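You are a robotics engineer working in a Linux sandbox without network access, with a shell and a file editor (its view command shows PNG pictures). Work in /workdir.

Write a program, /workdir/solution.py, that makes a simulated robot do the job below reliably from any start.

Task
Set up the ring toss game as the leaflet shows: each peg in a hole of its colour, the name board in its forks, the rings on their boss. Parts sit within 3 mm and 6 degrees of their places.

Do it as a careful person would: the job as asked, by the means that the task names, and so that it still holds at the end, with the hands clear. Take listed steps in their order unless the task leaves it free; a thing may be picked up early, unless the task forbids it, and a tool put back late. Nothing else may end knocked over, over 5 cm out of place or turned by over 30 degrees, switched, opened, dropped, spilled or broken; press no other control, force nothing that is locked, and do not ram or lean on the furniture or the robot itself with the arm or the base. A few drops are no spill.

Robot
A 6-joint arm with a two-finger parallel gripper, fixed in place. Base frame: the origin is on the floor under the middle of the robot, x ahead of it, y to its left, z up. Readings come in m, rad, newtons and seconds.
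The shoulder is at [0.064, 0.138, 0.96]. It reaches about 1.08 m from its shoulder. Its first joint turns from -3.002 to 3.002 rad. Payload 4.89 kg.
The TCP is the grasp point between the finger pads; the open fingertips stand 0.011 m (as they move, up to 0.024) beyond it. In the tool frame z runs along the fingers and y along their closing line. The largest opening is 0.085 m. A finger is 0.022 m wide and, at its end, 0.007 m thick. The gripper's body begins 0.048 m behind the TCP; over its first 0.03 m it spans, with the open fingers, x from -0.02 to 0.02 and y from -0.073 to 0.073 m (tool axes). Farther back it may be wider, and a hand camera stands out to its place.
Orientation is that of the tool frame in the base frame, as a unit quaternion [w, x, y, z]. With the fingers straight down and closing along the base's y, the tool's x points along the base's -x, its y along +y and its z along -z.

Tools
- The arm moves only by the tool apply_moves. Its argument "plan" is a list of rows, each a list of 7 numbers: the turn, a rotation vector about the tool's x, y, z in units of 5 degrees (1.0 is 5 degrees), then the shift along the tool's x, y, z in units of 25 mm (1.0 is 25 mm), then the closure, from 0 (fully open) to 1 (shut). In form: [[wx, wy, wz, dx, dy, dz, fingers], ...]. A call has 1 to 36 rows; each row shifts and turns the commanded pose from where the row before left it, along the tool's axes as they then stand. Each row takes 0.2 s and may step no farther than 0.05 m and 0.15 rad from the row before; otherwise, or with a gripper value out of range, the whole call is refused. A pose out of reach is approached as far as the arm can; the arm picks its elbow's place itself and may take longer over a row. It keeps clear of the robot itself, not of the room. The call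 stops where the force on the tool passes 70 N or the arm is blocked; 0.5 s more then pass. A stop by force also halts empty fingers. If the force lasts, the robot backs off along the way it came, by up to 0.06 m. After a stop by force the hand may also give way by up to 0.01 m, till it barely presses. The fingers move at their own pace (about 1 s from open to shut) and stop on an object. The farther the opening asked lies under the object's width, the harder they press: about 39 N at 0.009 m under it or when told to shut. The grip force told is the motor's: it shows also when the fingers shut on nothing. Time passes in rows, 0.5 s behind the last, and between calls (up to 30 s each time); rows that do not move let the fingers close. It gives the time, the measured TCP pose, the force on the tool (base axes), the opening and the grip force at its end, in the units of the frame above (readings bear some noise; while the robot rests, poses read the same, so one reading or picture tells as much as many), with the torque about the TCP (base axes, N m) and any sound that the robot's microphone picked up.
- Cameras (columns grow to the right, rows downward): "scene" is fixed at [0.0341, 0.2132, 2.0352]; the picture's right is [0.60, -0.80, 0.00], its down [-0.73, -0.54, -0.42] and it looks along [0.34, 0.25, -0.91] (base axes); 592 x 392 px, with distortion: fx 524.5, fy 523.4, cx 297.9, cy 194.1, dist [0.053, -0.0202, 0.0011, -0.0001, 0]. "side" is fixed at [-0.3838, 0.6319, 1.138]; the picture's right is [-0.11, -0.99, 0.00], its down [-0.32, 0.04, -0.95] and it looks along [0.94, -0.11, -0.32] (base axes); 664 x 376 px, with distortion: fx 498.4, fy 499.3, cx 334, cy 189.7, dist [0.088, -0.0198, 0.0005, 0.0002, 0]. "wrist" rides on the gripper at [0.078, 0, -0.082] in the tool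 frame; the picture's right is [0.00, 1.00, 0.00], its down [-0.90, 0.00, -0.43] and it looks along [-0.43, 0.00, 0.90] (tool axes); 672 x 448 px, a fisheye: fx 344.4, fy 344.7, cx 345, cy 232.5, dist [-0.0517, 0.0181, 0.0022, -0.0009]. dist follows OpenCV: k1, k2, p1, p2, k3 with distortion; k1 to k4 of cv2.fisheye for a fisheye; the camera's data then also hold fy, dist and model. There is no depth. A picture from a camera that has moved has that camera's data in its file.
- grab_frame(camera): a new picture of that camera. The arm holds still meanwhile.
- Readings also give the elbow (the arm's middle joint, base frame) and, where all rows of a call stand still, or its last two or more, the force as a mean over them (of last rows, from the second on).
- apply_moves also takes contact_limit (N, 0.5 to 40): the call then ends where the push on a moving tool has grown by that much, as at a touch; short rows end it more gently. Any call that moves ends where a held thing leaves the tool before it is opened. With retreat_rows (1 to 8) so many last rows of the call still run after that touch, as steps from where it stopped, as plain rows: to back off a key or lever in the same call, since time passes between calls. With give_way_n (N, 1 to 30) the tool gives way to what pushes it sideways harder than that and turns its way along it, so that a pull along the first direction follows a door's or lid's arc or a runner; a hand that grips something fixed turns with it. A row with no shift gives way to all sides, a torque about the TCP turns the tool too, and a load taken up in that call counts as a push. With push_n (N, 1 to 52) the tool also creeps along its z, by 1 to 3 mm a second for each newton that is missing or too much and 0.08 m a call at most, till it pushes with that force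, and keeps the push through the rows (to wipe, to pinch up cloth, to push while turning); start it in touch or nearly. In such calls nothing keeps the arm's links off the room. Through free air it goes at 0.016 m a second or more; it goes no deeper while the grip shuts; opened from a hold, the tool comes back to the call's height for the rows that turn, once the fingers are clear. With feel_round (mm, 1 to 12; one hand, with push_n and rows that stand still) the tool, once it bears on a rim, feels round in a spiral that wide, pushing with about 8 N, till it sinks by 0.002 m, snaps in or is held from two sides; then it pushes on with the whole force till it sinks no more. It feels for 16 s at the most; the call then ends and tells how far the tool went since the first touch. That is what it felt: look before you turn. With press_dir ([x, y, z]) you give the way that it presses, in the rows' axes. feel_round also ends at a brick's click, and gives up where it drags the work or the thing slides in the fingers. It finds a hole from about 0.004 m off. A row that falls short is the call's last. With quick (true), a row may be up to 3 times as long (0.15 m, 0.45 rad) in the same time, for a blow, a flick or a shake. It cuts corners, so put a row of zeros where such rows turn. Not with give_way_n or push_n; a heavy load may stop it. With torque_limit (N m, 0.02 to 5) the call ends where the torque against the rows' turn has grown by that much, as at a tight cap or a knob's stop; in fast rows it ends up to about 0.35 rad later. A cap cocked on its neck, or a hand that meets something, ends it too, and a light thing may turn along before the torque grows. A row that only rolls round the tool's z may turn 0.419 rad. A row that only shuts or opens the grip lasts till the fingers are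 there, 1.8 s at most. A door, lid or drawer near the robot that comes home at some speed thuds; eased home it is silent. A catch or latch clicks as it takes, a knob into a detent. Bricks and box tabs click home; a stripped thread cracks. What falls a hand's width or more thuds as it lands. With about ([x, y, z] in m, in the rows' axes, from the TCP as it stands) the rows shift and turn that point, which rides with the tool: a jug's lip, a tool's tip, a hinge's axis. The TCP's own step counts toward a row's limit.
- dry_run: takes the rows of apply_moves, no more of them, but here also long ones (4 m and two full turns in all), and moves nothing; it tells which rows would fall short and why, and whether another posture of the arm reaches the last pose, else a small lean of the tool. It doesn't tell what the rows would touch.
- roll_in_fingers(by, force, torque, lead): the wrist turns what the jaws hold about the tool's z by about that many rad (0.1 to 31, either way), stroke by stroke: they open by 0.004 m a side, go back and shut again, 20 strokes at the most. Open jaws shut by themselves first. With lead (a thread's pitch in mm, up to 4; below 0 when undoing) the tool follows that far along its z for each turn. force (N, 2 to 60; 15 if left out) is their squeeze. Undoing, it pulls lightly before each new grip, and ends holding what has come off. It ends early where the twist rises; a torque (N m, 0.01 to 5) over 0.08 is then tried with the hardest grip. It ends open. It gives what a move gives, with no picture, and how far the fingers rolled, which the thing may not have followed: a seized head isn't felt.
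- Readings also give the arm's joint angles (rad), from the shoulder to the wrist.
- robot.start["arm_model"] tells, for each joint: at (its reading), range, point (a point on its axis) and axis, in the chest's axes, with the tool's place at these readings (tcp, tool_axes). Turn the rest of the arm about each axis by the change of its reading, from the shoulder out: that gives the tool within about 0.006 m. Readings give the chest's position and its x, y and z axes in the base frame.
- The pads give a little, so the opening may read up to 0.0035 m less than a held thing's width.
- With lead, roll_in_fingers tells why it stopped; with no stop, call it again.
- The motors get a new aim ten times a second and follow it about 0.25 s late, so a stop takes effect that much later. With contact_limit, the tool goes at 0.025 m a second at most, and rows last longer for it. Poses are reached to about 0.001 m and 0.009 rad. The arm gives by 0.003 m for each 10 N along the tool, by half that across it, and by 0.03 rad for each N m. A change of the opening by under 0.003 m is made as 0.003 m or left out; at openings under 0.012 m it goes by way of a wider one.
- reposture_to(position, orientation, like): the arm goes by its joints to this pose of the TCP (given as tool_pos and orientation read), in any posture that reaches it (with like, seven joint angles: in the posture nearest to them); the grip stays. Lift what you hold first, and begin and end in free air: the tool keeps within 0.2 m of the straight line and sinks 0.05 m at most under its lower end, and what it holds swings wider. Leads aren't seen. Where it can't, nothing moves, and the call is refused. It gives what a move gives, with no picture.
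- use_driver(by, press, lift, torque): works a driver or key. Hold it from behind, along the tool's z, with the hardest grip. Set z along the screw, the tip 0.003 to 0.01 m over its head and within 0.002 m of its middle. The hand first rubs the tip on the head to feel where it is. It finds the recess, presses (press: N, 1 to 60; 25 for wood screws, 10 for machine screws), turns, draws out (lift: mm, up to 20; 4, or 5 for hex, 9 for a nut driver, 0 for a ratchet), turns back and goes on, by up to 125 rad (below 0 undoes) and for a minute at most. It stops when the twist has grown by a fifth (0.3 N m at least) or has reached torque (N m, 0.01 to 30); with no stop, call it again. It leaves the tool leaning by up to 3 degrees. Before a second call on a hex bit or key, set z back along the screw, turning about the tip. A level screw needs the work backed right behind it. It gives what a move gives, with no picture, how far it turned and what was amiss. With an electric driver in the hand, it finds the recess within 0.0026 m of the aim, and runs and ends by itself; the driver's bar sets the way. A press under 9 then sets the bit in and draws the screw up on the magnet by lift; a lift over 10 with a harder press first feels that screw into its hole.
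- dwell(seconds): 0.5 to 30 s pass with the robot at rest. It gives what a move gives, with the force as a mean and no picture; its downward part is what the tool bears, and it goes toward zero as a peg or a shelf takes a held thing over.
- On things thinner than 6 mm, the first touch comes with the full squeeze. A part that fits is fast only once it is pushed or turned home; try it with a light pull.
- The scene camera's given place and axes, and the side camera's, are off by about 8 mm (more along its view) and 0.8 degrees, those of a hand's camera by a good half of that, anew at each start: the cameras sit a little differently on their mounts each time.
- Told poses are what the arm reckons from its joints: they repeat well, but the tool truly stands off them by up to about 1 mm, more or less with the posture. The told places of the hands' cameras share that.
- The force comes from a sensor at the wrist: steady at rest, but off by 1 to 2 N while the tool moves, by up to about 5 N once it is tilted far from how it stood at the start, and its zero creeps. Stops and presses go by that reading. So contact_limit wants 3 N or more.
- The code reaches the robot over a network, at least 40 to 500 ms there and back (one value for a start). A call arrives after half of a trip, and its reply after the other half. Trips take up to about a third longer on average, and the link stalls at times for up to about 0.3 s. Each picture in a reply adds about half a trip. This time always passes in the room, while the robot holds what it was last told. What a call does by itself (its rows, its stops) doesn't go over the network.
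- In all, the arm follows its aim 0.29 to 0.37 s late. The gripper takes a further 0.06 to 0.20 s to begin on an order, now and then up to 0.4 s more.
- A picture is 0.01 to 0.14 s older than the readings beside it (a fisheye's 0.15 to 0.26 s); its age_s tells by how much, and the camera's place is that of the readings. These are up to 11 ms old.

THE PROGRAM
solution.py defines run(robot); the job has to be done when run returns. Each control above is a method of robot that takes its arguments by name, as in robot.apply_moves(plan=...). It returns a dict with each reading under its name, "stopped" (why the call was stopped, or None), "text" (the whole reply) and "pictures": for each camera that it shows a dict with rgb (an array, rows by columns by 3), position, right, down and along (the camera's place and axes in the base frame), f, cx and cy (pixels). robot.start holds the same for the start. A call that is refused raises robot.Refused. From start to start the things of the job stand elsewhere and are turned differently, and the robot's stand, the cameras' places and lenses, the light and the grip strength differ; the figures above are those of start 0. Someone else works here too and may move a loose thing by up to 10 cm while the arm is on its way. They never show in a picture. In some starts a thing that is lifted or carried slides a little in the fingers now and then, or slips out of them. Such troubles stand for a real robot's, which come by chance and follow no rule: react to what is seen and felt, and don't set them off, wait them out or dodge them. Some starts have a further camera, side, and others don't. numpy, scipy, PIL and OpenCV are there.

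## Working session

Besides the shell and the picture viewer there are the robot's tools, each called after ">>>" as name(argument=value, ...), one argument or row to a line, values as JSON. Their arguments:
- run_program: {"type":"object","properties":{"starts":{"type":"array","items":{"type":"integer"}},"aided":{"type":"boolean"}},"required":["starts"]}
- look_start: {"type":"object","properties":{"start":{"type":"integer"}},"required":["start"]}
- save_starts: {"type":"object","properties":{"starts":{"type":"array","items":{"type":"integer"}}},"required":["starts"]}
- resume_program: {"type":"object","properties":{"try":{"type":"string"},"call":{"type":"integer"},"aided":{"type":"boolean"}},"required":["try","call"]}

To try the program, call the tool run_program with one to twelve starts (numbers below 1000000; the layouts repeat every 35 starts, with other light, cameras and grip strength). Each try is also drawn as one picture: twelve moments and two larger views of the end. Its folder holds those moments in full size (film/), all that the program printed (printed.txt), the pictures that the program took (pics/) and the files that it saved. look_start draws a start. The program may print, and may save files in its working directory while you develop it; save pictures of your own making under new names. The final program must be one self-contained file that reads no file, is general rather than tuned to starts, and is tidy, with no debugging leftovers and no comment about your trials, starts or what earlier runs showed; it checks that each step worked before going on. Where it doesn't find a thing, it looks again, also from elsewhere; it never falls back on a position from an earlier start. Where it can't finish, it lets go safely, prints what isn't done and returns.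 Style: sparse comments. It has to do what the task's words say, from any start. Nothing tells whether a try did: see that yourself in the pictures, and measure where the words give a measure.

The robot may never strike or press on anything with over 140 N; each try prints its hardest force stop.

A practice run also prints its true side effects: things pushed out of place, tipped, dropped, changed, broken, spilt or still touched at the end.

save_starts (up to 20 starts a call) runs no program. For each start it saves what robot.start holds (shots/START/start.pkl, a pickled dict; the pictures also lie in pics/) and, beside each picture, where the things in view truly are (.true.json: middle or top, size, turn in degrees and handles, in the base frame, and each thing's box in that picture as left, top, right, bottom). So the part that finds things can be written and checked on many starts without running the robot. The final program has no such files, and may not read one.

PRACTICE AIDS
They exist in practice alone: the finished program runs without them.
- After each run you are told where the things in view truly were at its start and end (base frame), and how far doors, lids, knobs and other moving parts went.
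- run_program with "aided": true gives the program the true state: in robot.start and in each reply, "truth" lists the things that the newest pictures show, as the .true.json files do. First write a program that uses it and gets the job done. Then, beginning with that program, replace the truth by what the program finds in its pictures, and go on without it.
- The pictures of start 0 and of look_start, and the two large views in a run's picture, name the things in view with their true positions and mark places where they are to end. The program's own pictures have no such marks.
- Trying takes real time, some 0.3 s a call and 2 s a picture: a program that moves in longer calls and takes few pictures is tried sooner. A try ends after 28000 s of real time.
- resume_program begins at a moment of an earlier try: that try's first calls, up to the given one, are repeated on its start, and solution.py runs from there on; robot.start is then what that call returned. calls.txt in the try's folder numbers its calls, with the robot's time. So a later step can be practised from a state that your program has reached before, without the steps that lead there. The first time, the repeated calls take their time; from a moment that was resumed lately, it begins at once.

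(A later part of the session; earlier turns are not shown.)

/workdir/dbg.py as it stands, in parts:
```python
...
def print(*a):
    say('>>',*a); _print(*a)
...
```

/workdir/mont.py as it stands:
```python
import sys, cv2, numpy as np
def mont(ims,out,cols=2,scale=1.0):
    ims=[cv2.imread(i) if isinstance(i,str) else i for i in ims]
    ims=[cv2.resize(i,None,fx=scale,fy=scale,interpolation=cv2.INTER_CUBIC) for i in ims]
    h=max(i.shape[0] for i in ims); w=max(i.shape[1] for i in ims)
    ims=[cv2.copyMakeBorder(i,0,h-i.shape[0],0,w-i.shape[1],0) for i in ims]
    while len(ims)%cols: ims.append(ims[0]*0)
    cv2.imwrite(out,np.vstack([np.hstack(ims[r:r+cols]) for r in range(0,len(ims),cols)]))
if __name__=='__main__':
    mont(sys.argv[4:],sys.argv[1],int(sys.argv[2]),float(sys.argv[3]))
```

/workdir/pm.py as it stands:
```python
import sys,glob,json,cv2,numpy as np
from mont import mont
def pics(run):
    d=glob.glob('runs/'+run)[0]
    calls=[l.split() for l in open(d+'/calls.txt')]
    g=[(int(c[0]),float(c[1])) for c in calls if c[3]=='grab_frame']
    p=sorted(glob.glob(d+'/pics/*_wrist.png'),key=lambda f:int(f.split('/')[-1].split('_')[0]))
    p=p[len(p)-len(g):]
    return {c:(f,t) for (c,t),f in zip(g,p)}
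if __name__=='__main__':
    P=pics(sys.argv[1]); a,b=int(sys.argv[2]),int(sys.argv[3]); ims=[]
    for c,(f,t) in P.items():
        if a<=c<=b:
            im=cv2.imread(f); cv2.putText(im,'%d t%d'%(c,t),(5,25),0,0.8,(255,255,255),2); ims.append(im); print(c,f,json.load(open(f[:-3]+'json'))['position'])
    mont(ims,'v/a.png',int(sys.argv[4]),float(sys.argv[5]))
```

```bash
cd /workdir && cp solution.py good_047.py && cmp solution.py runs/047_start1130/solution.py; python - <<'E'
import pm,cv2,json
from mont import mont
P=pm.pics('047_start1130'); print([c for c in P if 230<c<400])
pick=[c for c in P if 283<=c<=345][:28]
ims=[]
for c in pick:
    im=cv2.imread(P[c][0]); cv2.putText(im,'%d t%d'%(c,P[c][1]),(5,35),0,1.2,(255,0,255),3); ims.append(im)
mont(ims,'v/a.png',7,0.42)
E
```

```text
[233, 237, 239, 246, 248, 250, 253, 255, 257, 260, 264, 266, 273, 275, 277, 279, 281, 284, 288, 290, 297, 299, 301, 303, 305, 308, 312, 315, 326, 328, 330, 333, 336, 339, 342, 345, 348, 351, 354, 357, 360, 363, 366, 369, 372, 375, 378, 381, 384, 387, 390, 393, 396, 399]
```

View /workdir/v/a.png

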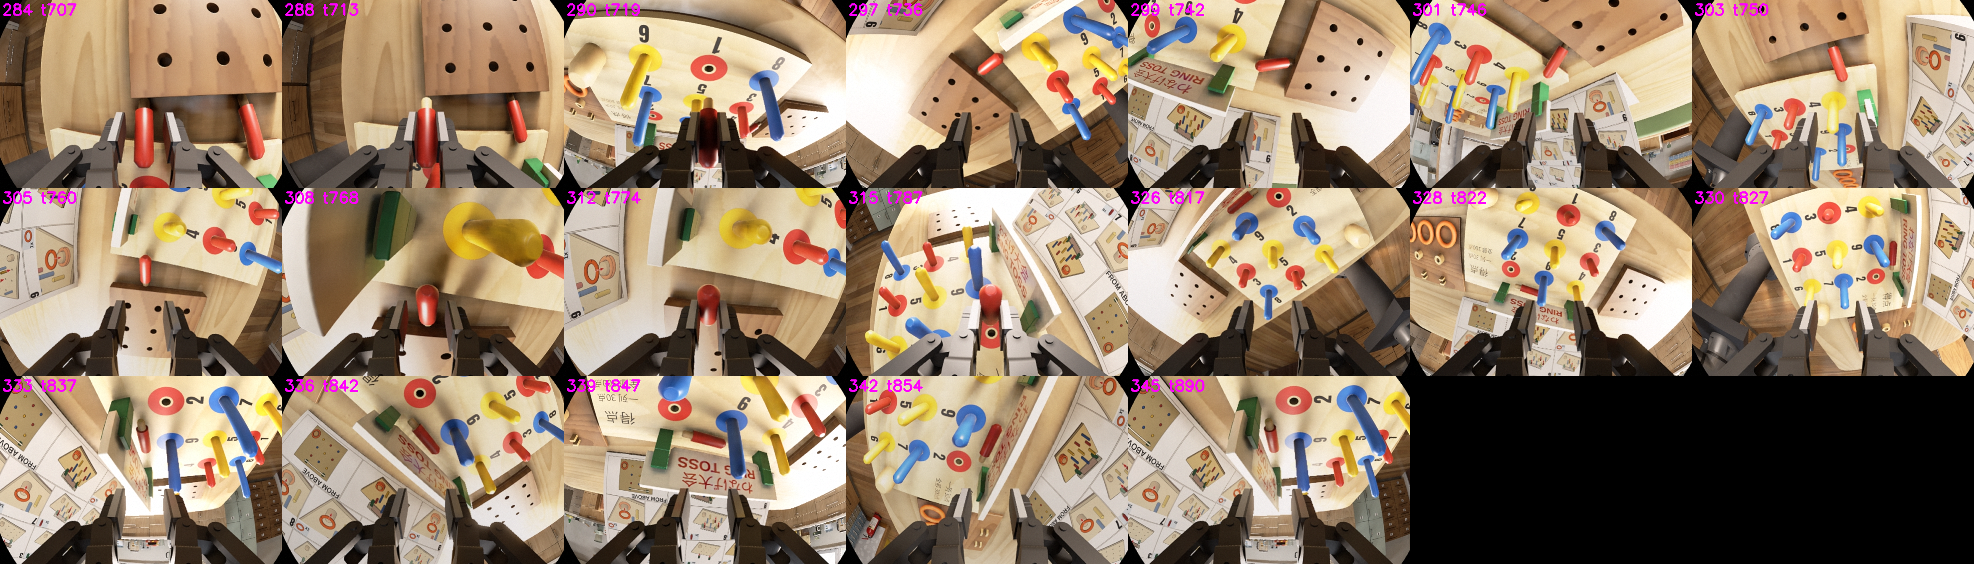

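```bash
cd /workdir && cmp solution.py good_047.py && wc -l solution.py src/*.py && ls runs | tail -15 && sed -n 300,345p runs/047_start1130/calls.txt | cut -c1-260
```

```text
  1887 solution.py
   159 src/a_geom.py
   144 src/b1_model.py
   131 src/b2_view.py
   170 src/b3_fit.py
   280 src/b4_find.py
   212 src/b5_world.py
   156 src/c_arm.py
   263 src/d_plan.py
   390 src/e_job.py
  3792 total
046_start1124
046_start1125
046_start1126
047_start1127
047_start1128
047_start1129
047_start1130
047_start1131
047_start1132
047_start1133
047_start1134
047_start1136
047_start1137
047_start1145
047_start1154
300 745.7 s apply_moves
301 746.0 s grab_frame
302 749.8 s apply_moves
303 750.1 s grab_frame
304 760.4 s apply_moves
305 760.7 s grab_frame
306 762.3 s apply_moves
307 768.6 s apply_moves
308 768.9 s grab_frame
309 770.7 s apply_moves
310 772.9 s apply_moves
311 774.4 s apply_moves
312 774.7 s grab_frame
313 783.3 s apply_moves
314 787.0 s apply_moves
315 787.2 s grab_frame
316 789.0 s apply_moves
317 792.4 s apply_moves
318 793.8 s apply_moves
319 795.3 s apply_moves
320 796.6 s apply_moves
321 798.1 s apply_moves
322 800.4 s apply_moves
323 802.3 s apply_moves
324 810.4 s apply_moves
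325 816.9 s apply_moves
326 817.2 s grab_frame
327 822.2 s apply_moves
328 822.5 s grab_frame
329 827.6 s apply_moves
330 827.8 s grab_frame
331 836.1 s apply_moves
332 837.6 s apply_moves
333 837.8 s grab_frame
334 839.5 s apply_moves
335 842.4 s apply_moves
336 842.6 s grab_frame
337 845.9 s apply_moves
338 847.4 s apply_moves
339 847.6 s grab_frame
340 849.3 s apply_moves
341 853.8 s apply_moves
342 854.0 s grab_frame
343 888.3 s apply_moves
344 889.8 s apply_moves
345 890.0 s grab_frame
```

```bash
cd /workdir && cat src/e_job.py
```

```text
# ---------------------------------------------------------------- the job

class Job:
    def __init__(self, robot):
        self.robot, self.arm = robot, Arm(robot)
        self.mount, self.tint = np.eye(4), 1.0
        self.world = self.planner = None
        self.held = self.grasp = None
        self.doubted = np.zeros(3)
        self.searched = False
        self.obstacle = None

    # ---- looking

    def snap(self):
        picture = self.robot.grab_frame(camera="wrist")["pictures"]["wrist"]
        return View(picture, self.mount, [s.at(self.arm.pose) for s in finger_solids(self.arm.width)], self.tint)

    def views(self, spot, count, reach=0.2):
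        views = []
        for tool in self.planner.viewpoints(spot, count, self.arm.aim, reach):
            self.hover(tool, 0)
            if distance(tool, self.arm.aim) > 5 * MM:
                self.move([tool])
            views.append(self.snap())
        return views

    def look(self, spot, count, radius):
        self.world.update(self.views(spot, count, 0.2 + radius / 2), spot, radius)

    def spot_board(self):
        """The board's rough pose, from any camera."""
        pictures, home = dict(self.robot.start["pictures"]), self.arm.aim
        for angle in (0, 0.5, 1.0, 1.5, -0.5, -1.0, -1.5):
            if angle:
                self.arm.follow(self.arm.swing(self.arm.aim, turn(z=angle) @ home))
                pictures = {name: self.robot.grab_frame(camera=name)["pictures"][name] for name in pictures}
            found = []
            for view in map(View, pictures.values()):
                heights = [z for z in view.eye[2] - np.geomspace(0.15, 1.7, 45) if 0.55 < z < 0.95]
                found.append(search_board(view, heights, (0.3, 0.3 * np.sign(angle + 0.1)), 0.8))
            score, board = max(found, key=lambda entry: entry[0])
            if score > 3.3:
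                return board
        raise Trouble("the board is nowhere to be seen")

    def locate_board(self):
        """Finds the board closely, and with it the wrist camera's seat on its mount and its colour cast."""
        board = self.spot_board()
        for count, reach in ((1, 0.4), (6, 0.25), (6, 0.25), (6, 0.28)):
            self.world = World(board)
            self.planner = Planner(self.arm.model, self.world)
            sightings = []
            for view in self.views(carry(board, (-0.035, -0.01, BOARD_TOP)), count, reach):
                heights = board[2, 3] + np.arange(-0.07, 0.08, 0.02) * (1 if count == 1 else 0.3)
                score, rough = search_board(view, heights, board[:2, 3], 0.33)
                if score > 2.5:
                    rough = fit([view], BOARD, rough, FREE, (), (10, 5, 2), 0.01)
                    sightings.append(Edges(view, BOARD, rough, 2))
                    board = shift(*rough[:3, 3]) @ turn(z=heading(rough))
            if len(sightings) > 3:
                mount, fine, error = calibrate(sightings, board)
                say("calibration", len(sightings), error, mount[:3, 3] / MM, fine[:3, 3] / MM)
                if error < 0.8:
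                    self.mount, self.world.fixtures[BOARD] = mount, fine
                    self.tint = paper_tint([edges.view for edges in sightings], fine @ BEHIND_BOARD)
                    return
        raise Trouble("the board can't be made out")

    def search(self, done):
        """Looks over the table, nearest spots first, till done() holds."""
        near = self.world.last_seen
        grid = [(x, y) for x in (-0.28, 0.3) for y in (0.04, -0.17, 0.25)]
        grid += [(0, 0), (0, -0.2), (-0.52, 0.15), (-0.52, -0.1), (0.55, 0.15), (0.55, -0.1)]
        spots = sorted(carry(self.world.board, [(x, y, 0.03) for x, y in grid]), key=lambda s: np.linalg.norm(s - near))
        for spot in [np.r_[near[:2], self.world.table + 0.03], *spots]:
            self.look(spot, 4, 0.2)
            say("search", [len(self.world.of(s)) for s in STEPS])
            if done():
                return True
        return False

    def survey(self):
        for x in (0.3, -0.28):
            self.look(carry(self.world.board, (x, 0.04, 0.03)), 4, 0.2)
        if not {RACK, TRAY} <= self.world.located:
            self.search(lambda: {RACK, TRAY} <= self.world.located)

    # ---- moving

    def move(self, path, step=0.04, **options):
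        stopped = self.arm.follow(path, step, **options)
        self.check_grip()
        say(*["stopped", stopped[:120]] if stopped and "as much as was asked" not in stopped else [])
        if stopped and not options:
            raise Trouble("the arm was stopped")
        return stopped

    def check_grip(self):
        if self.held and self.arm.width < self.grasp.width - 4 * MM:
            name, self.held = self.held.shape.name, None
            self.world.last_seen, self.searched = self.arm.pose[:3, 3], False
            raise Trouble(f"a {name} slipped out of the fingers")

    def hover(self, goal, rise):
        """Goes by the lowest clear way to a point over the goal, at least rise above it."""
        if sideways(goal) != sideways(self.arm.aim):
            self.flip_wrist(goal)
        start, skin = self.arm.aim, hand_skin(round(self.arm.width, 3))
        if self.held:
            skin = np.vstack([skin, carry(invert(self.grasp.pose), self.held.shape.skin)])
        floors = [0] if self.held and self.world.missing() == 1 else [HEADROOM, 0]
        for floor, bow in itertools.product(floors, (0, 0.05, 0.1, 0.2)):
            line = self.arm.swing(start, lift(goal, rise), bow)
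            if path := line and self.planner.arch(line, skin, self.world.table + floor):
                break
        else:
            raise Trouble("there is no clear way")
        if path[0][2, 3] > start[2, 3] + MM:
            self.move(path[:1], 0.025)
        if not np.allclose(path[0], path[-1], atol=1e-4):
            self.move(path[1:], 0.03 if self.held else 0.045)

    def flip_wrist(self, goal):
        board = self.world.board
        down = hand_down(carry(board, (-0.035, -0.05, 0.3)), heading(board) - np.pi / 2)
        level = at_height(goal if sideways(goal) else self.arm.aim, down[2, 3]) @ shift(z=-0.08)
        self.hover(down if sideways(goal) else level, 0)
        self.arm.reposture(level if sideways(goal) else down)
        say("  flipped", self.arm.reading["stopped"], np.array(self.arm.reading["joint angles"]), self.arm.width / MM)
        self.check_grip()

    def lower(self, goal, past=0.0):
        """Feels its way down to the goal, or a little past it; tells how far above the goal it ended."""
        self.move([at_height(goal, self.arm.aim[2, 3])], 0.01)
        for _ in range(4):
            before = self.arm.pose[2, 3]
            stopped = self.move([lift(goal, -past)], 0.004, contact_limit=4)
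            height = self.arm.pose[2, 3] - goal[2, 3]
            if not stopped or height < 2 * MM or before - self.arm.pose[2, 3] < MM:
                break
        return height

    def rise(self, height):
        self.move([lift(self.arm.aim, height)], 0.007)

    # ---- handling

    def confirm(self, part):
        """Checks that the part is still where it was seen."""
        view = self.snap()
        tolerance = 0.6 / np.linalg.norm(view.eye - part.middle)
        (expected,), (backed,) = agreement([view], part.shape, part.pose, self.world.solids(part), tolerance)
        say("  confirm", expected, backed / (expected + 1))
        if expected > 20 and backed < 0.3 * expected and np.linalg.norm(part.middle - self.doubted) > 2 * MM:
            self.doubted = part.middle
            raise Trouble(f"a {part.shape.name} was moved")

    def drag(self, part):
        tool, move = self.planner.drag(part)
        say("drag", part.shape.name, move / MM)
        self.hover(tool, 0.03)
        self.arm.grip(0)
        self.confirm(part)
        height = self.lower(tool, 5 * MM)
        say("  pressed", height / MM, self.arm.reading["wrist_force"])
        if height < 4.5 * MM:
            self.move([self.arm.aim, shift(*move) @ self.arm.aim], 0.003, contact_limit=15, **self.arm.pressing(5))
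            self.arm.resync()
            say("  dragged", self.arm.reading["wrist_force"])
            part.pose = shift(*(self.arm.pose - tool)[:2, 3]) @ part.pose
        self.rise(0.03)

    def take(self, part, grasp, stance):
        say("take", part.shape.name, grasp.width / MM, stance.opening / MM, np.degrees(lean(part.pose)), np.degrees(np.pi - lean(stance.tool)), grasp.cost, stance.cost)
        self.hover(stance.tool, 0.03)
        self.arm.grip(stance.opening)
        idle = self.arm.load
        self.confirm(part)
        self.planner.failed.append(stance.tool)
        if self.lower(stance.tool) > 2.5 * MM:
            raise Trouble(f"something is in the way of a {part.shape.name}")
        self.confirm(part)
        self.arm.grip(0)
        width, pose = self.arm.width, stance.part
        if abs(width - grasp.width) > 4.5 * MM:
            self.arm.grip(stance.opening)
            raise Trouble(f"the fingers missed a {part.shape.name}")
        if part.shape is FORK and grasp.width < 0.03 and (width > 21 * MM) != (grasp.width > 21 * MM):
            pose = pose @ turn(z=np.pi / 2)
        # The pads centre the part and square it to themselves.
        error = invert(stance.tool) @ self.arm.pose
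        planned = invert(pose) @ stance.tool
        self.grasp = Grasp(planned @ shift(error[0, 3], 0, error[2, 3]) @ turn(y=rotvec(error)[1]), width, 0)
        self.held = part
        self.world.parts.remove(part)
        self.rise(0.025)
        say("  load", self.arm.load - idle)
        if self.arm.load > idle + 2.5:
            self.rise(-0.025)
            self.release(stance.opening, pose)
            raise Trouble(f"a {part.shape.name} sticks where it stands")
        self.planner.failed.pop()

    def inspect(self):
        """Looks at how the part sits in the fingers; gives the picture."""
        view, tool, shape = self.snap(), self.arm.pose, self.held.shape
        before = invert(self.grasp.pose)
        held = before if shape is RING else in_hand(view, shape, tool, before, self.world.solids())
        say(*["  in hand", (held - before)[:3, 3] / MM, np.degrees(rotvec(held @ invert(before))[1])] * int(distance(held, before) > 1e-4))
        self.grasp.pose = invert(held)
        view.hand += shape.at(tool @ held)
        return view

    def aim_at(self, stance):
        """Brings the part over the stance's target; the target, or None if it has to be chosen anew."""
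        world, target = self.world, stance.part
        self.hover(target @ self.grasp.pose, 0.055)
        view, board = self.inspect(), world.board
        if world.track_board([view], stance.kind == "place"):
            return None
        if stance.kind == "place":
            target = world.board @ invert(board) @ target
        clear = self.planner.crowding(target @ self.grasp.pose, self.grasp.width, world.solids(), [], -2 * MM)
        return target if clear else None

    def seat(self, target, kind):
        """Lowers the held part onto its target; tells whether it is in far enough to be let go."""
        shape = self.held.shape
        slack = 3 * MM if kind == "slots" else {SIGN: 10, RING: 6}.get(shape, 9) * MM
        height = self.lower(target @ self.grasp.pose, 0 if kind == "slots" or shape is RING else 6 * MM)
        say("  touch", kind, height / MM)
        if kind == "rest" or height < slack:
            return True
        self.inspect()
        height = (self.arm.pose - target @ self.grasp.pose)[2, 3]
        if height > 30 * MM:
            self.obstacle = self.world.last_seen = target[:3, 3]
            raise Trouble(f"something is in the way of a {shape.name}")
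        if slack < height < 20 * MM and shape.length:
            self.arm.feel_round()
            self.check_grip()
            height = (self.arm.pose - target @ self.grasp.pose)[2, 3]
            say("  felt", height / MM, (self.arm.pose - target @ self.grasp.pose)[:2, 3] / MM)
            self.inspect()
            if height < -6 * MM or lean(self.arm.pose @ invert(self.grasp.pose)) > 0.35:
                raise Trouble(f"a {shape.name} turned in the fingers")
        return height < slack

    def put(self):
        part = self.held
        self.hover(self.arm.aim, 0)
        self.inspect()
        for x, y in ((0, 0), (0, 0), (2, 0), (-2, 0), (0, 2), (0, -2), (3, 2), (-3, -2)):
            stance = self.planner.put(part, self.grasp)
            say("put", stance.kind, np.degrees(np.pi - lean(stance.tool)), stance.cost)
            target = self.aim_at(stance)
            if target is None:
                continue
            if self.seat(shift(*self.world.board[:3, :2] @ (x * MM, y * MM)) @ target, stance.kind):
                self.release(stance.opening, target)
                return
            self.rise(0.025)
        self.obstacle = stance.part[:3, 3]
        raise Trouble(f"a {part.shape.name} won't go in")

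    def release(self, opening, pose):
        part, self.held = self.held, None
        part.pose = pose
        self.world.parts.append(part)
        self.arm.grip(opening)
        if part.shape is RING and self.world.placed(part):
            self.centre(part, opening)
        if sideways(self.arm.aim):
            self.move([self.arm.aim @ shift(z=-0.03)], 0.003, contact_limit=8)
        self.rise(0.03)

    def centre(self, ring, opening):
        """A ring has some play on the boss; one that ends to one side is gripped again and set right."""
        tool = at_height(ring.pose @ self.grasp.pose, self.arm.aim[2, 3])
        others = self.world.solids(*self.world.of(RING))
        for _ in range(3):
            views = [self.snap()]
            fits = [fit(views, RING, shift(*offset) @ ring.pose, (0, 1), others)
                    for offset in itertools.product((0, -2 * MM, 2 * MM), repeat=2)]
            error = (max(fits, key=lambda T: quality(views, RING, T, others)) - ring.pose)[:3, 3]
            say("  centred", error @ tool[:3, :3] / MM, error / MM, ring.pose[:3, 3] / MM, DEBUG.rings())
            if not 1.6 * MM < np.linalg.norm(error) < 5 * MM:
                return
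            along = unit(tool[:3, 0] * (1, 1, 0))
            self.move([shift(*along * (error @ along)) @ tool], 0.003)
            self.arm.grip(0)
            self.rise(3 * MM)
            self.lower(tool)
            self.arm.grip(opening)

    def recover(self):
        """Sets down what is still held, as gently as can be, and lifts the hand."""
        if self.held:
            try:
                stance = self.planner.stance(self.planner.rests(self.held), self.grasp, self.world.solids())
                if stance:
                    self.hover(stance.tool, 0.03)
                self.lower(stance.tool if stance else at_height(self.arm.aim, self.world.table), 6 * MM)
                self.release(self.grasp.width + 0.012, self.arm.pose @ invert(self.grasp.pose))
            except Trouble:
                self.held = None
        if self.arm.width < 0.012:
            self.arm.grip(0.012)
        if self.arm.aim[2, 3] < self.world.table + HEADROOM:
            self.arm.follow([lift(self.arm.aim, 0.03)], 0.007)

    # ---- the leaflet's steps

    def fetch(self, part):
        known = len(self.world.parts)
        self.look(part.middle, 2 if lean(part.pose) < 0.1 else 4, 0.02)
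        if part in self.world.parts and not self.world.placed(part) and len(self.world.parts) >= known:
            if plan := self.planner.pick(part):
                self.take(part, *plan)
                self.put()
            else:
                self.drag(part)

    def step(self, shape):
        world, tries = self.world, collections.Counter()

        def loose():
            return [part for part in world.of(shape) if not world.placed(part)]

        def awkwardness(part):
            return tries[part] // 2 + lean(part.pose) - 2 * world.on_board(part) + np.linalg.norm(part.middle)

        for _ in range(3 * len(shape.places) + 12):
            try:
                if self.obstacle is not None:
                    spot, self.obstacle = self.obstacle + 0.03 * UP, None
                    self.look(spot, 4, 0.14)
                elif world.missing() and not self.searched:
                    self.searched = not self.search(lambda: not world.missing())
                elif not world.vacancies(shape):
                    self.look(carry(world.board, np.mean(shape.places, 0)[:3, 3] + 0.03 * UP), 3, 0.14)
                    if not world.vacancies(shape):
                        return
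                elif not world.due(shape):
                    return
                elif loose():
                    blockers = [part for T in world.due(shape) for part in world.blockers(shape, T) if tries[part] < 3]
                    part = min(blockers or loose(), key=awkwardness)
                    tries[part] += 1
                    if tries[part] > 8:
                        return
                    self.fetch(part)
                elif not self.search(lambda: loose() or not world.vacancies(shape)):
                    print(f"A {shape.name} is nowhere to be seen.")
                    return
            except (Trouble, self.robot.Refused) as trouble:
                print(f"Trying again: {trouble}.")
                self.recover()

    def work(self):
        self.locate_board()
        self.survey()
        say("survey", [len(self.world.of(s)) for s in STEPS], [k.name for k in self.world.located])
        failures = collections.Counter()
        for _ in range(4 * len(STEPS)):
            due = [shape for shape in STEPS if self.world.due(shape) and failures[shape] < 4]
            if not due:
                return
            shape = min(due, key=lambda shape: failures[shape] // 2)
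            self.step(shape)
            failures[shape] += bool(self.world.due(shape))
            if self.world.due(shape) or not self.undone():
                self.look(self.world.board[:3, 3] + 0.05 * UP, 4, 0.2)

    def undone(self):
        return [shape.name for shape in STEPS if not self.world or self.world.vacancies(shape)]


def run(robot):
    job = Job(robot)
    DEBUG.start(job)
    try:
        job.work()
    except (Trouble, robot.Refused) as trouble:
        print(f"Stopping: {trouble}.")
        if job.world:
            job.recover()
    print("Not done: " + ", ".join(job.undone()) + "." if job.undone() else "The game is set up.")
    DEBUG.end()
```

```bash
cd /workdir && cat src/d_plan.py
```

```text
# ---------------------------------------------------------------- planning

class Grasp:
    """A tool pose in the part's frame, the width that it grips, and how much is to be said against it."""

    def __init__(self, pose, width, cost):
        self.pose, self.width, self.cost = pose, width, cost


def side_grasp(height, slant, width, depth=np.inf):
    """Across the part's y, leaning from its axis by slant, the fingers reaching at most depth past the axis."""
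    R = turn(x=np.pi) @ turn(y=slant)
    outward = np.sign(slant) * np.array([np.cos(slant), 0, np.sin(slant)])
    corner = 11 * MM * abs(outward[0]) + (finger_reach(width) - PAD_MIDDLE) * outward[2]
    return shift(z=height) @ R @ shift(*-(outward * max(0, corner - depth) + (0, 0, PAD_MIDDLE)))


def ring_grasps():
    for slant, (depth, cost) in itertools.product((0, -0.26, 0.26, -0.5, 0.5), ((9 * MM, 0), (4.8 * MM, 0.3))):
        reach = finger_reach(0.068) - (depth - 5 * MM * abs(np.sin(slant))) / np.cos(slant)
        pose = shift(z=6 * MM) @ turn(x=np.pi) @ turn(y=slant) @ shift(6 * MM * np.sign(slant), 0, -reach)
        yield Grasp(pose, 0.069, cost + abs(slant))


def sign_grasps():
    """By its faces or, where it lies on one, across its top and bottom edges."""
    for roll, slant, (x, z, cost) in itertools.product((0, np.pi), (0, -0.26, 0.26, -0.5, 0.5),
                                                       ((0, 33, 0), (-35, 40, 0.5), (35, 40, 0.5))):
        yield Grasp(shift(x * MM) @ turn(z=roll) @ side_grasp(z * MM, slant, 8 * MM), 8 * MM, cost)
    for roll, x, depth in itertools.product((0, np.pi), (0, -20, 20, -40, 40), (9, 6.5, 4.5, 3.5, 2.5)):
        pose = shift(x * MM, (depth - 4) * MM, 30 * MM) @ turn(x=-np.pi / 2) @ turn(z=roll)
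        yield Grasp(pose @ shift(z=-finger_reach(0.06)), 0.06, abs(x) / 80 + 10 / depth)


def post_grasps(shape):
    """Across a peg or fork at many slants, or from end to end."""
    faces = [(0, 22 * MM), (np.pi / 2, 20 * MM)] if shape is FORK else [(0, 16 * MM)]
    length, girth = shape.length, shape.girth
    depths = [(np.inf, 0), (girth + 4 * MM, 0.2), (girth - 1.5 * MM, 0.4), (girth - 4 * MM, 1)]
    depths += [(-2 * MM, 2)] * (shape is FORK)
    for (roll, width), degrees in itertools.product(faces, range(-150, 151, 15)):
        heights = [(length - 22 * MM, 0), (length - 14 * MM, 0.1)]
        heights += [(length / 2, 0.2), (24 * MM, 1), (length - 7 * MM, 1)] * (abs(degrees) >= 45)
        for (height, a), (depth, b) in itertools.product(heights, depths if abs(degrees) > 15 else depths[:1]):
            yield Grasp(turn(z=roll) @ side_grasp(height, np.radians(degrees), width, depth), width, a + b)
    if length < 0.08:
        across = frame((0, 0, length / 2), np.array([[0, 0, 1], [1, 0, 0], [0, 1, 0]]))
        for (roll, _), side, aside, depth in itertools.product(faces, (0, np.pi), (0, -4, 4), (1.5, 5.5)):
            back = finger_reach(length) - girth + depth * MM
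            pose = turn(z=roll) @ across @ turn(z=side) @ shift(aside * MM, 0, -back)
            yield Grasp(pose, length, 1 + 0.05 * abs(aside) + 0.1 * depth)


@functools.cache
def grasps(shape):
    return list(ring_grasps() if shape is RING else sign_grasps() if shape is SIGN else post_grasps(shape))


def rolls(shape):
    """The turns about its own axis that leave a part looking the same."""
    count = {FORK: 2, SIGN: 1}.get(shape, 24)
    return [turn(z=2 * np.pi * i / count) for i in range(count)]


class Choices:
    """Poses that a part may be counted as having, or may be brought to, each with a cost."""

    def __init__(self, shape, entries):
        entries = [(T @ R, cost, kind) for T, cost, kind in entries for R in rolls(shape)]
        self.shape = shape
        self.poses = np.array([T for T, _, _ in entries]).reshape(-1, 4, 4)
        self.costs = np.array([cost for _, cost, _ in entries])
        self.kinds = [kind for _, _, kind in entries]


class Stance:
    def __init__(self, cost, tool, opening, part, kind):
        self.cost, self.tool, self.opening, self.part, self.kind = cost, tool, opening, part, kind


class Planner:
    def __init__(self, model, world):
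        self.model, self.world = model, world
        self.failed = []

    def crowding(self, tool, width, solids, own, margin=0.7 * MM):
        """How tight it is for the hand to come down to this pose and shut, and the best opening for that."""
        shut = gaps(carry(tool, hand_skin(round(width, 3))), solids)
        if shut.min() < margin:
            return None
        q = self.model.solve(tool)
        if q is None or self.model.solve(lift(tool, 0.09)) is None:
            return None
        if gaps(self.model.spheres(q), solids, 0.1).min() < 0.07:
            return None
        options, way = [], -tool[:3, 2] if sideways(tool) else UP
        for opening in {round(min(width + spare * MM, 0.085), 3) for spare in (16, 10, 6)}:
            skin = carry(tool, hand_skin(opening))
            room = np.min([gaps(skin + h * MM * way, solids + own, 8 * MM) for h in (0, 10, 25, 50, 90)], 0)
            room[:len(shut)] = np.minimum(room[:len(shut)], shut)
            if room.min() > margin:
                options.append((0.7 * ((1 - room / (8 * MM)) ** 2).sum(), opening))
        return min(options, default=None)

    def stance(self, choices, grasp, solids, limit=np.inf, margin=0.7 * MM):
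        """The best tool pose for this grasp among the choices, if it costs less than the limit."""
        tools = choices.poses @ grasp.pose
        bounds = choices.costs + np.arccos(np.clip(-tools[:, 2, 2], -1, 1)) ** 2
        homeward = unit(self.model.points[0, :2] - tools[:, :2, 3])
        bounds += 0.15 * (1 - (tools[:, :2, 0] * homeward).sum(1)) * tools[:, 2, 2] ** 4
        bounds += 9 * ((tools[:, 2, 2] > -0.2) & ~sideways(tools))
        for apart in (np.abs(tools - T) for T in self.failed):
            bounds += (apart[:, :3, 3].max(1) < 0.01) & (apart[:, :3, :3].max((1, 2)) < 0.2)
        best, limit = None, min(limit, 9)
        for i in np.argsort(bounds):
            if bounds[i] > limit - 0.03:
                break
            found = self.crowding(tools[i], grasp.width, solids, choices.shape.at(choices.poses[i]), margin)
            if found and bounds[i] + found[0] < limit:
                limit = bounds[i] + found[0]
                best = Stance(limit, tools[i], found[1], choices.poses[i], choices.kinds[i])
        return best

    def homes(self, part):
        """The part's vacant places and, for a new grip, the rack's free holes."""
        shape, world = part.shape, self.world
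        entries = [(T, 0, "place") for T in world.due(shape) if set(world.blockers(shape, T)) <= {part}]
        if shape is SIGN:
            entries += [(lift(T, 19 * MM), 2, "slots") for T, _, _ in entries]
        if shape.length and RACK in world.located:
            for T in (world.fixtures[RACK] @ hole for hole in RACK_HOLES):
                if set(world.blockers(shape, T, 0.02)) <= {part} and distance(T, part.pose) > 0.01:
                    entries += [(T @ turn(z=i * np.pi / 4), 1.2, "rack") for i in range(4 if shape is FORK else 1)]
        return Choices(shape, entries)

    def rests(self, part):
        """Open spots where the part can be laid down and taken up again the right way."""
        shape, world, entries = part.shape, self.world, []
        solids, ways = world.solids(part), [np.eye(4)]
        regrasp = side_grasp(shape.length - 14 * MM, np.pi / 3, 2 * shape.girth, shape.girth - 1.5 * MM)
        if shape is SIGN:
            ways.append(shift(0, -0.03, shape.girth) @ turn(x=-np.pi / 2))
        elif shape.length:
            ways = [turn(z=a) @ shift(-shape.length / 2, 0, shape.girth) @ turn(y=np.pi / 2)
                    for a in np.arange(8) * np.pi / 4]
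        for base in (b for b in (BOARD, TRAY, RACK) if b in world.fixtures):
            half = base.solids[0].half
            for x, y in itertools.product(*[np.linspace(0.055 - h, h - 0.055, int(h / 0.045) + 1) for h in half[:2]]):
                spot = world.fixtures[base] @ shift(x, y, 2 * half[2])
                standing = [s for s in solids if s.centre[2, 3] > spot[2, 3] or s.colour == shape.colour]
                if gaps(carry(spot, [(0, 0, 5 * MM)]), standing, 0.1).min(initial=1) < 0.05:
                    continue
                for T in (spot @ way for way in ways):
                    cost = 2 * distance(spot, part.pose)
                    if shape.length:
                        cost += (self.crowding(T @ regrasp, 2 * shape.girth, solids, []) or [3])[0]
                    if gaps(carry(T, shape.skin), standing).min(initial=1) > 4 * MM:
                        entries += [(T @ turn(z=a), cost, "rest") for a in (0, np.pi / 2)[:1 + (shape is FORK)]]
        return Choices(shape, entries)

    def pick(self, part):
        """The best grasp from which the part can go to its place, or else somewhere handier."""
        solids, start = self.world.solids(part), Choices(part.shape, [(part.pose, 0, "pick")])
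        for targets in (self.homes, self.rests):
            targets, best, limit = targets(part), None, np.inf

            def least(grasp):
                return [(c.costs + np.arccos(np.clip(-(c.poses @ grasp.pose)[:, 2, 2], -1, 1)) ** 2).min(initial=9)
                        for c in (start, targets)]

            for grasp in sorted(grasps(part.shape), key=lambda g: g.cost + sum(least(g))):
                take = self.stance(start, grasp, solids, limit - grasp.cost - least(grasp)[1])
                put = take and self.stance(targets, grasp, solids, limit - grasp.cost - take.cost)
                if put:
                    best, limit = (grasp, take), grasp.cost + take.cost + put.cost
            if best:
                return best
        return None

    def drag(self, part):
        """Where the shut fingertips can press on a lying part, and the shift that takes it farthest into the open."""
        solids, shape = self.world.solids(part), part.shape
        skin, options = carry(part.pose, shape.skin), []
        standing = [s for s in solids if s.corners()[:, 2].max() > skin[:, 2].min() + 3 * MM]
        tight = np.minimum(gaps(skin, standing), 2 * MM) - 0.7 * MM

        def ground(point):
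            return min(solid.entry(point, -UP[None])[0] for solid in solids)

        points = carry(part.pose, aspect(shape, part.pose, part.middle + UP).core)[:5]
        for angle in np.arange(16) * np.pi / 8:
            way = (part.pose[:3, 0 if shape is SIGN else 2] * (1, 1, 0) + 1e-6) @ turn(z=angle)[:3, :3]
            for length in np.arange(4, 125, 4) * MM:
                move = length * unit(way)
                room = gaps(skin + move, standing, 0.04)
                if (room < tight).any() or abs(ground(points[0] + move) - ground(points[0])) > 12 * MM:
                    break
                if length > 0.01:
                    options.append((((1 - room / 0.04) ** 2).sum() + length, move))
        tools = []
        for (slant, aside), point, yaw in itertools.product(((0, 0), (0, 8), (0, -8), (0.4, 11), (-0.4, -11)),
                                                            points, np.arange(8) * np.pi / 4):
            top = skin[np.linalg.norm((skin - point)[:, :2], axis=1) < 9 * MM, 2].max()
            tool = hand_down((*point[:2], top), yaw + heading(self.world.board)) @ turn(y=slant)
            tools.append(tool @ shift(aside * MM, 0, -finger_reach(0)))
        tools = list(itertools.islice((T for T in tools if self.crowding(T, 0, solids, [], 1.5 * MM)), 12))
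        for (_, move), tool in itertools.product(sorted(options, key=lambda option: option[0])[:80], tools):
            if all(self.crowding(shift(*move * t) @ tool, 0, solids, [], 1.5 * MM) for t in (1, 0.8, 0.6, 0.4, 0.2)):
                return tool, move
        raise Trouble(f"there is no room to grip a {shape.name}")

    def put(self, part, grasp):
        solids = self.world.solids(part)
        for targets, margin in itertools.product((self.homes, self.rests), (0.7 * MM, -2 * MM)):
            if found := self.stance(targets(part), grasp, solids, margin=margin):
                return found
        raise Trouble(f"nowhere to put a {part.shape.name}")

    def free(self, tool, skin, solids, floor):
        points = carry(tool, skin)
        return points[:, 2].min() > floor and gaps(points, solids, 0.025).min() > 0.02

    def arch(self, path, skin, floor):
        """The path raised into the lowest arch that clears everything, or None."""
        solids, heights = self.world.solids(), []
        for T in path:
            z = max(T[2, 3], floor + MM - (carry(T, skin)[:, 2].min() - T[2, 3]))
            while not self.free(at_height(T, z), skin, solids, floor):
                z += 0.01
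            heights.append(z)
        heights = np.r_[heights[0], maximum_filter1d(heights, 5)[1:-1], heights[-1]]
        for i, j in itertools.combinations(range(len(path)), 2):
            heights[i:j + 1] = np.maximum(heights[i:j + 1], np.linspace(heights[i], heights[j], j + 1 - i))
        path = [at_height(T, z) for T, z in zip(path, heights)]
        return path if all(self.model.solve(T, slack=0.15) is not None for T in path[1:]) else None

    def viewpoints(self, spot, count, here, reach=0.2):
        """Tool poses from which the wrist camera sees the spot from well different sides."""
        solids, skin, options = self.world.solids(), hand_skin(0.085), []
        screens = [s for s in solids if s.gap(spot[None])[0] > 2 * MM]
        probes = spot + 0.015 * np.array([(0, 0, 0), (1, 0, 0), (-1, 0, 0), (0, 1, 0), (0, -1, 0)])
        for azimuth, slant in itertools.product(np.arange(12) * np.pi / 6, (0.15, 0.45, 0.7, 0.9)):
            ray = np.array([np.sin(slant) * np.cos(azimuth), np.sin(slant) * np.sin(azimuth), np.cos(slant)])
            for extra in np.arange(0, 0.2, 0.02):
                eye = spot + (reach + extra) * ray
                tool = hand_down(eye, azimuth) @ turn(y=0.245 - slant) @ shift(*-LENS)
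                if self.free(tool, skin, solids, self.world.table + HEADROOM + 5 * MM):
                    q = self.model.solve(tool)
                    if q is not None and gaps(self.model.spheres(q), solids, 0.1).min() > 0.08:
                        hidden = np.min([s.entry(probes, unit(eye - probes)) for s in screens], 0) < reach
                        options.append((tool, ray, 1.5 * hidden.mean() + 4 * extra + 0.5 * abs(slant - 0.4)))
                    break
        chosen = []
        while options and len(chosen) < count:
            def cost(option):
                apart = min([np.arccos(min(1, option[1] @ other[1])) for other in chosen], default=0)
                return option[2] - 2.5 * min(apart, 0.75) + 0.05 * np.linalg.norm(rotvec(invert(here) @ option[0]))

            chosen.append(options.pop(int(np.argmin([cost(option) for option in options]))))
        chosen.sort(key=lambda option: self.model.solve(option[0])[5])
        return [tool for tool, _, _ in chosen]
```

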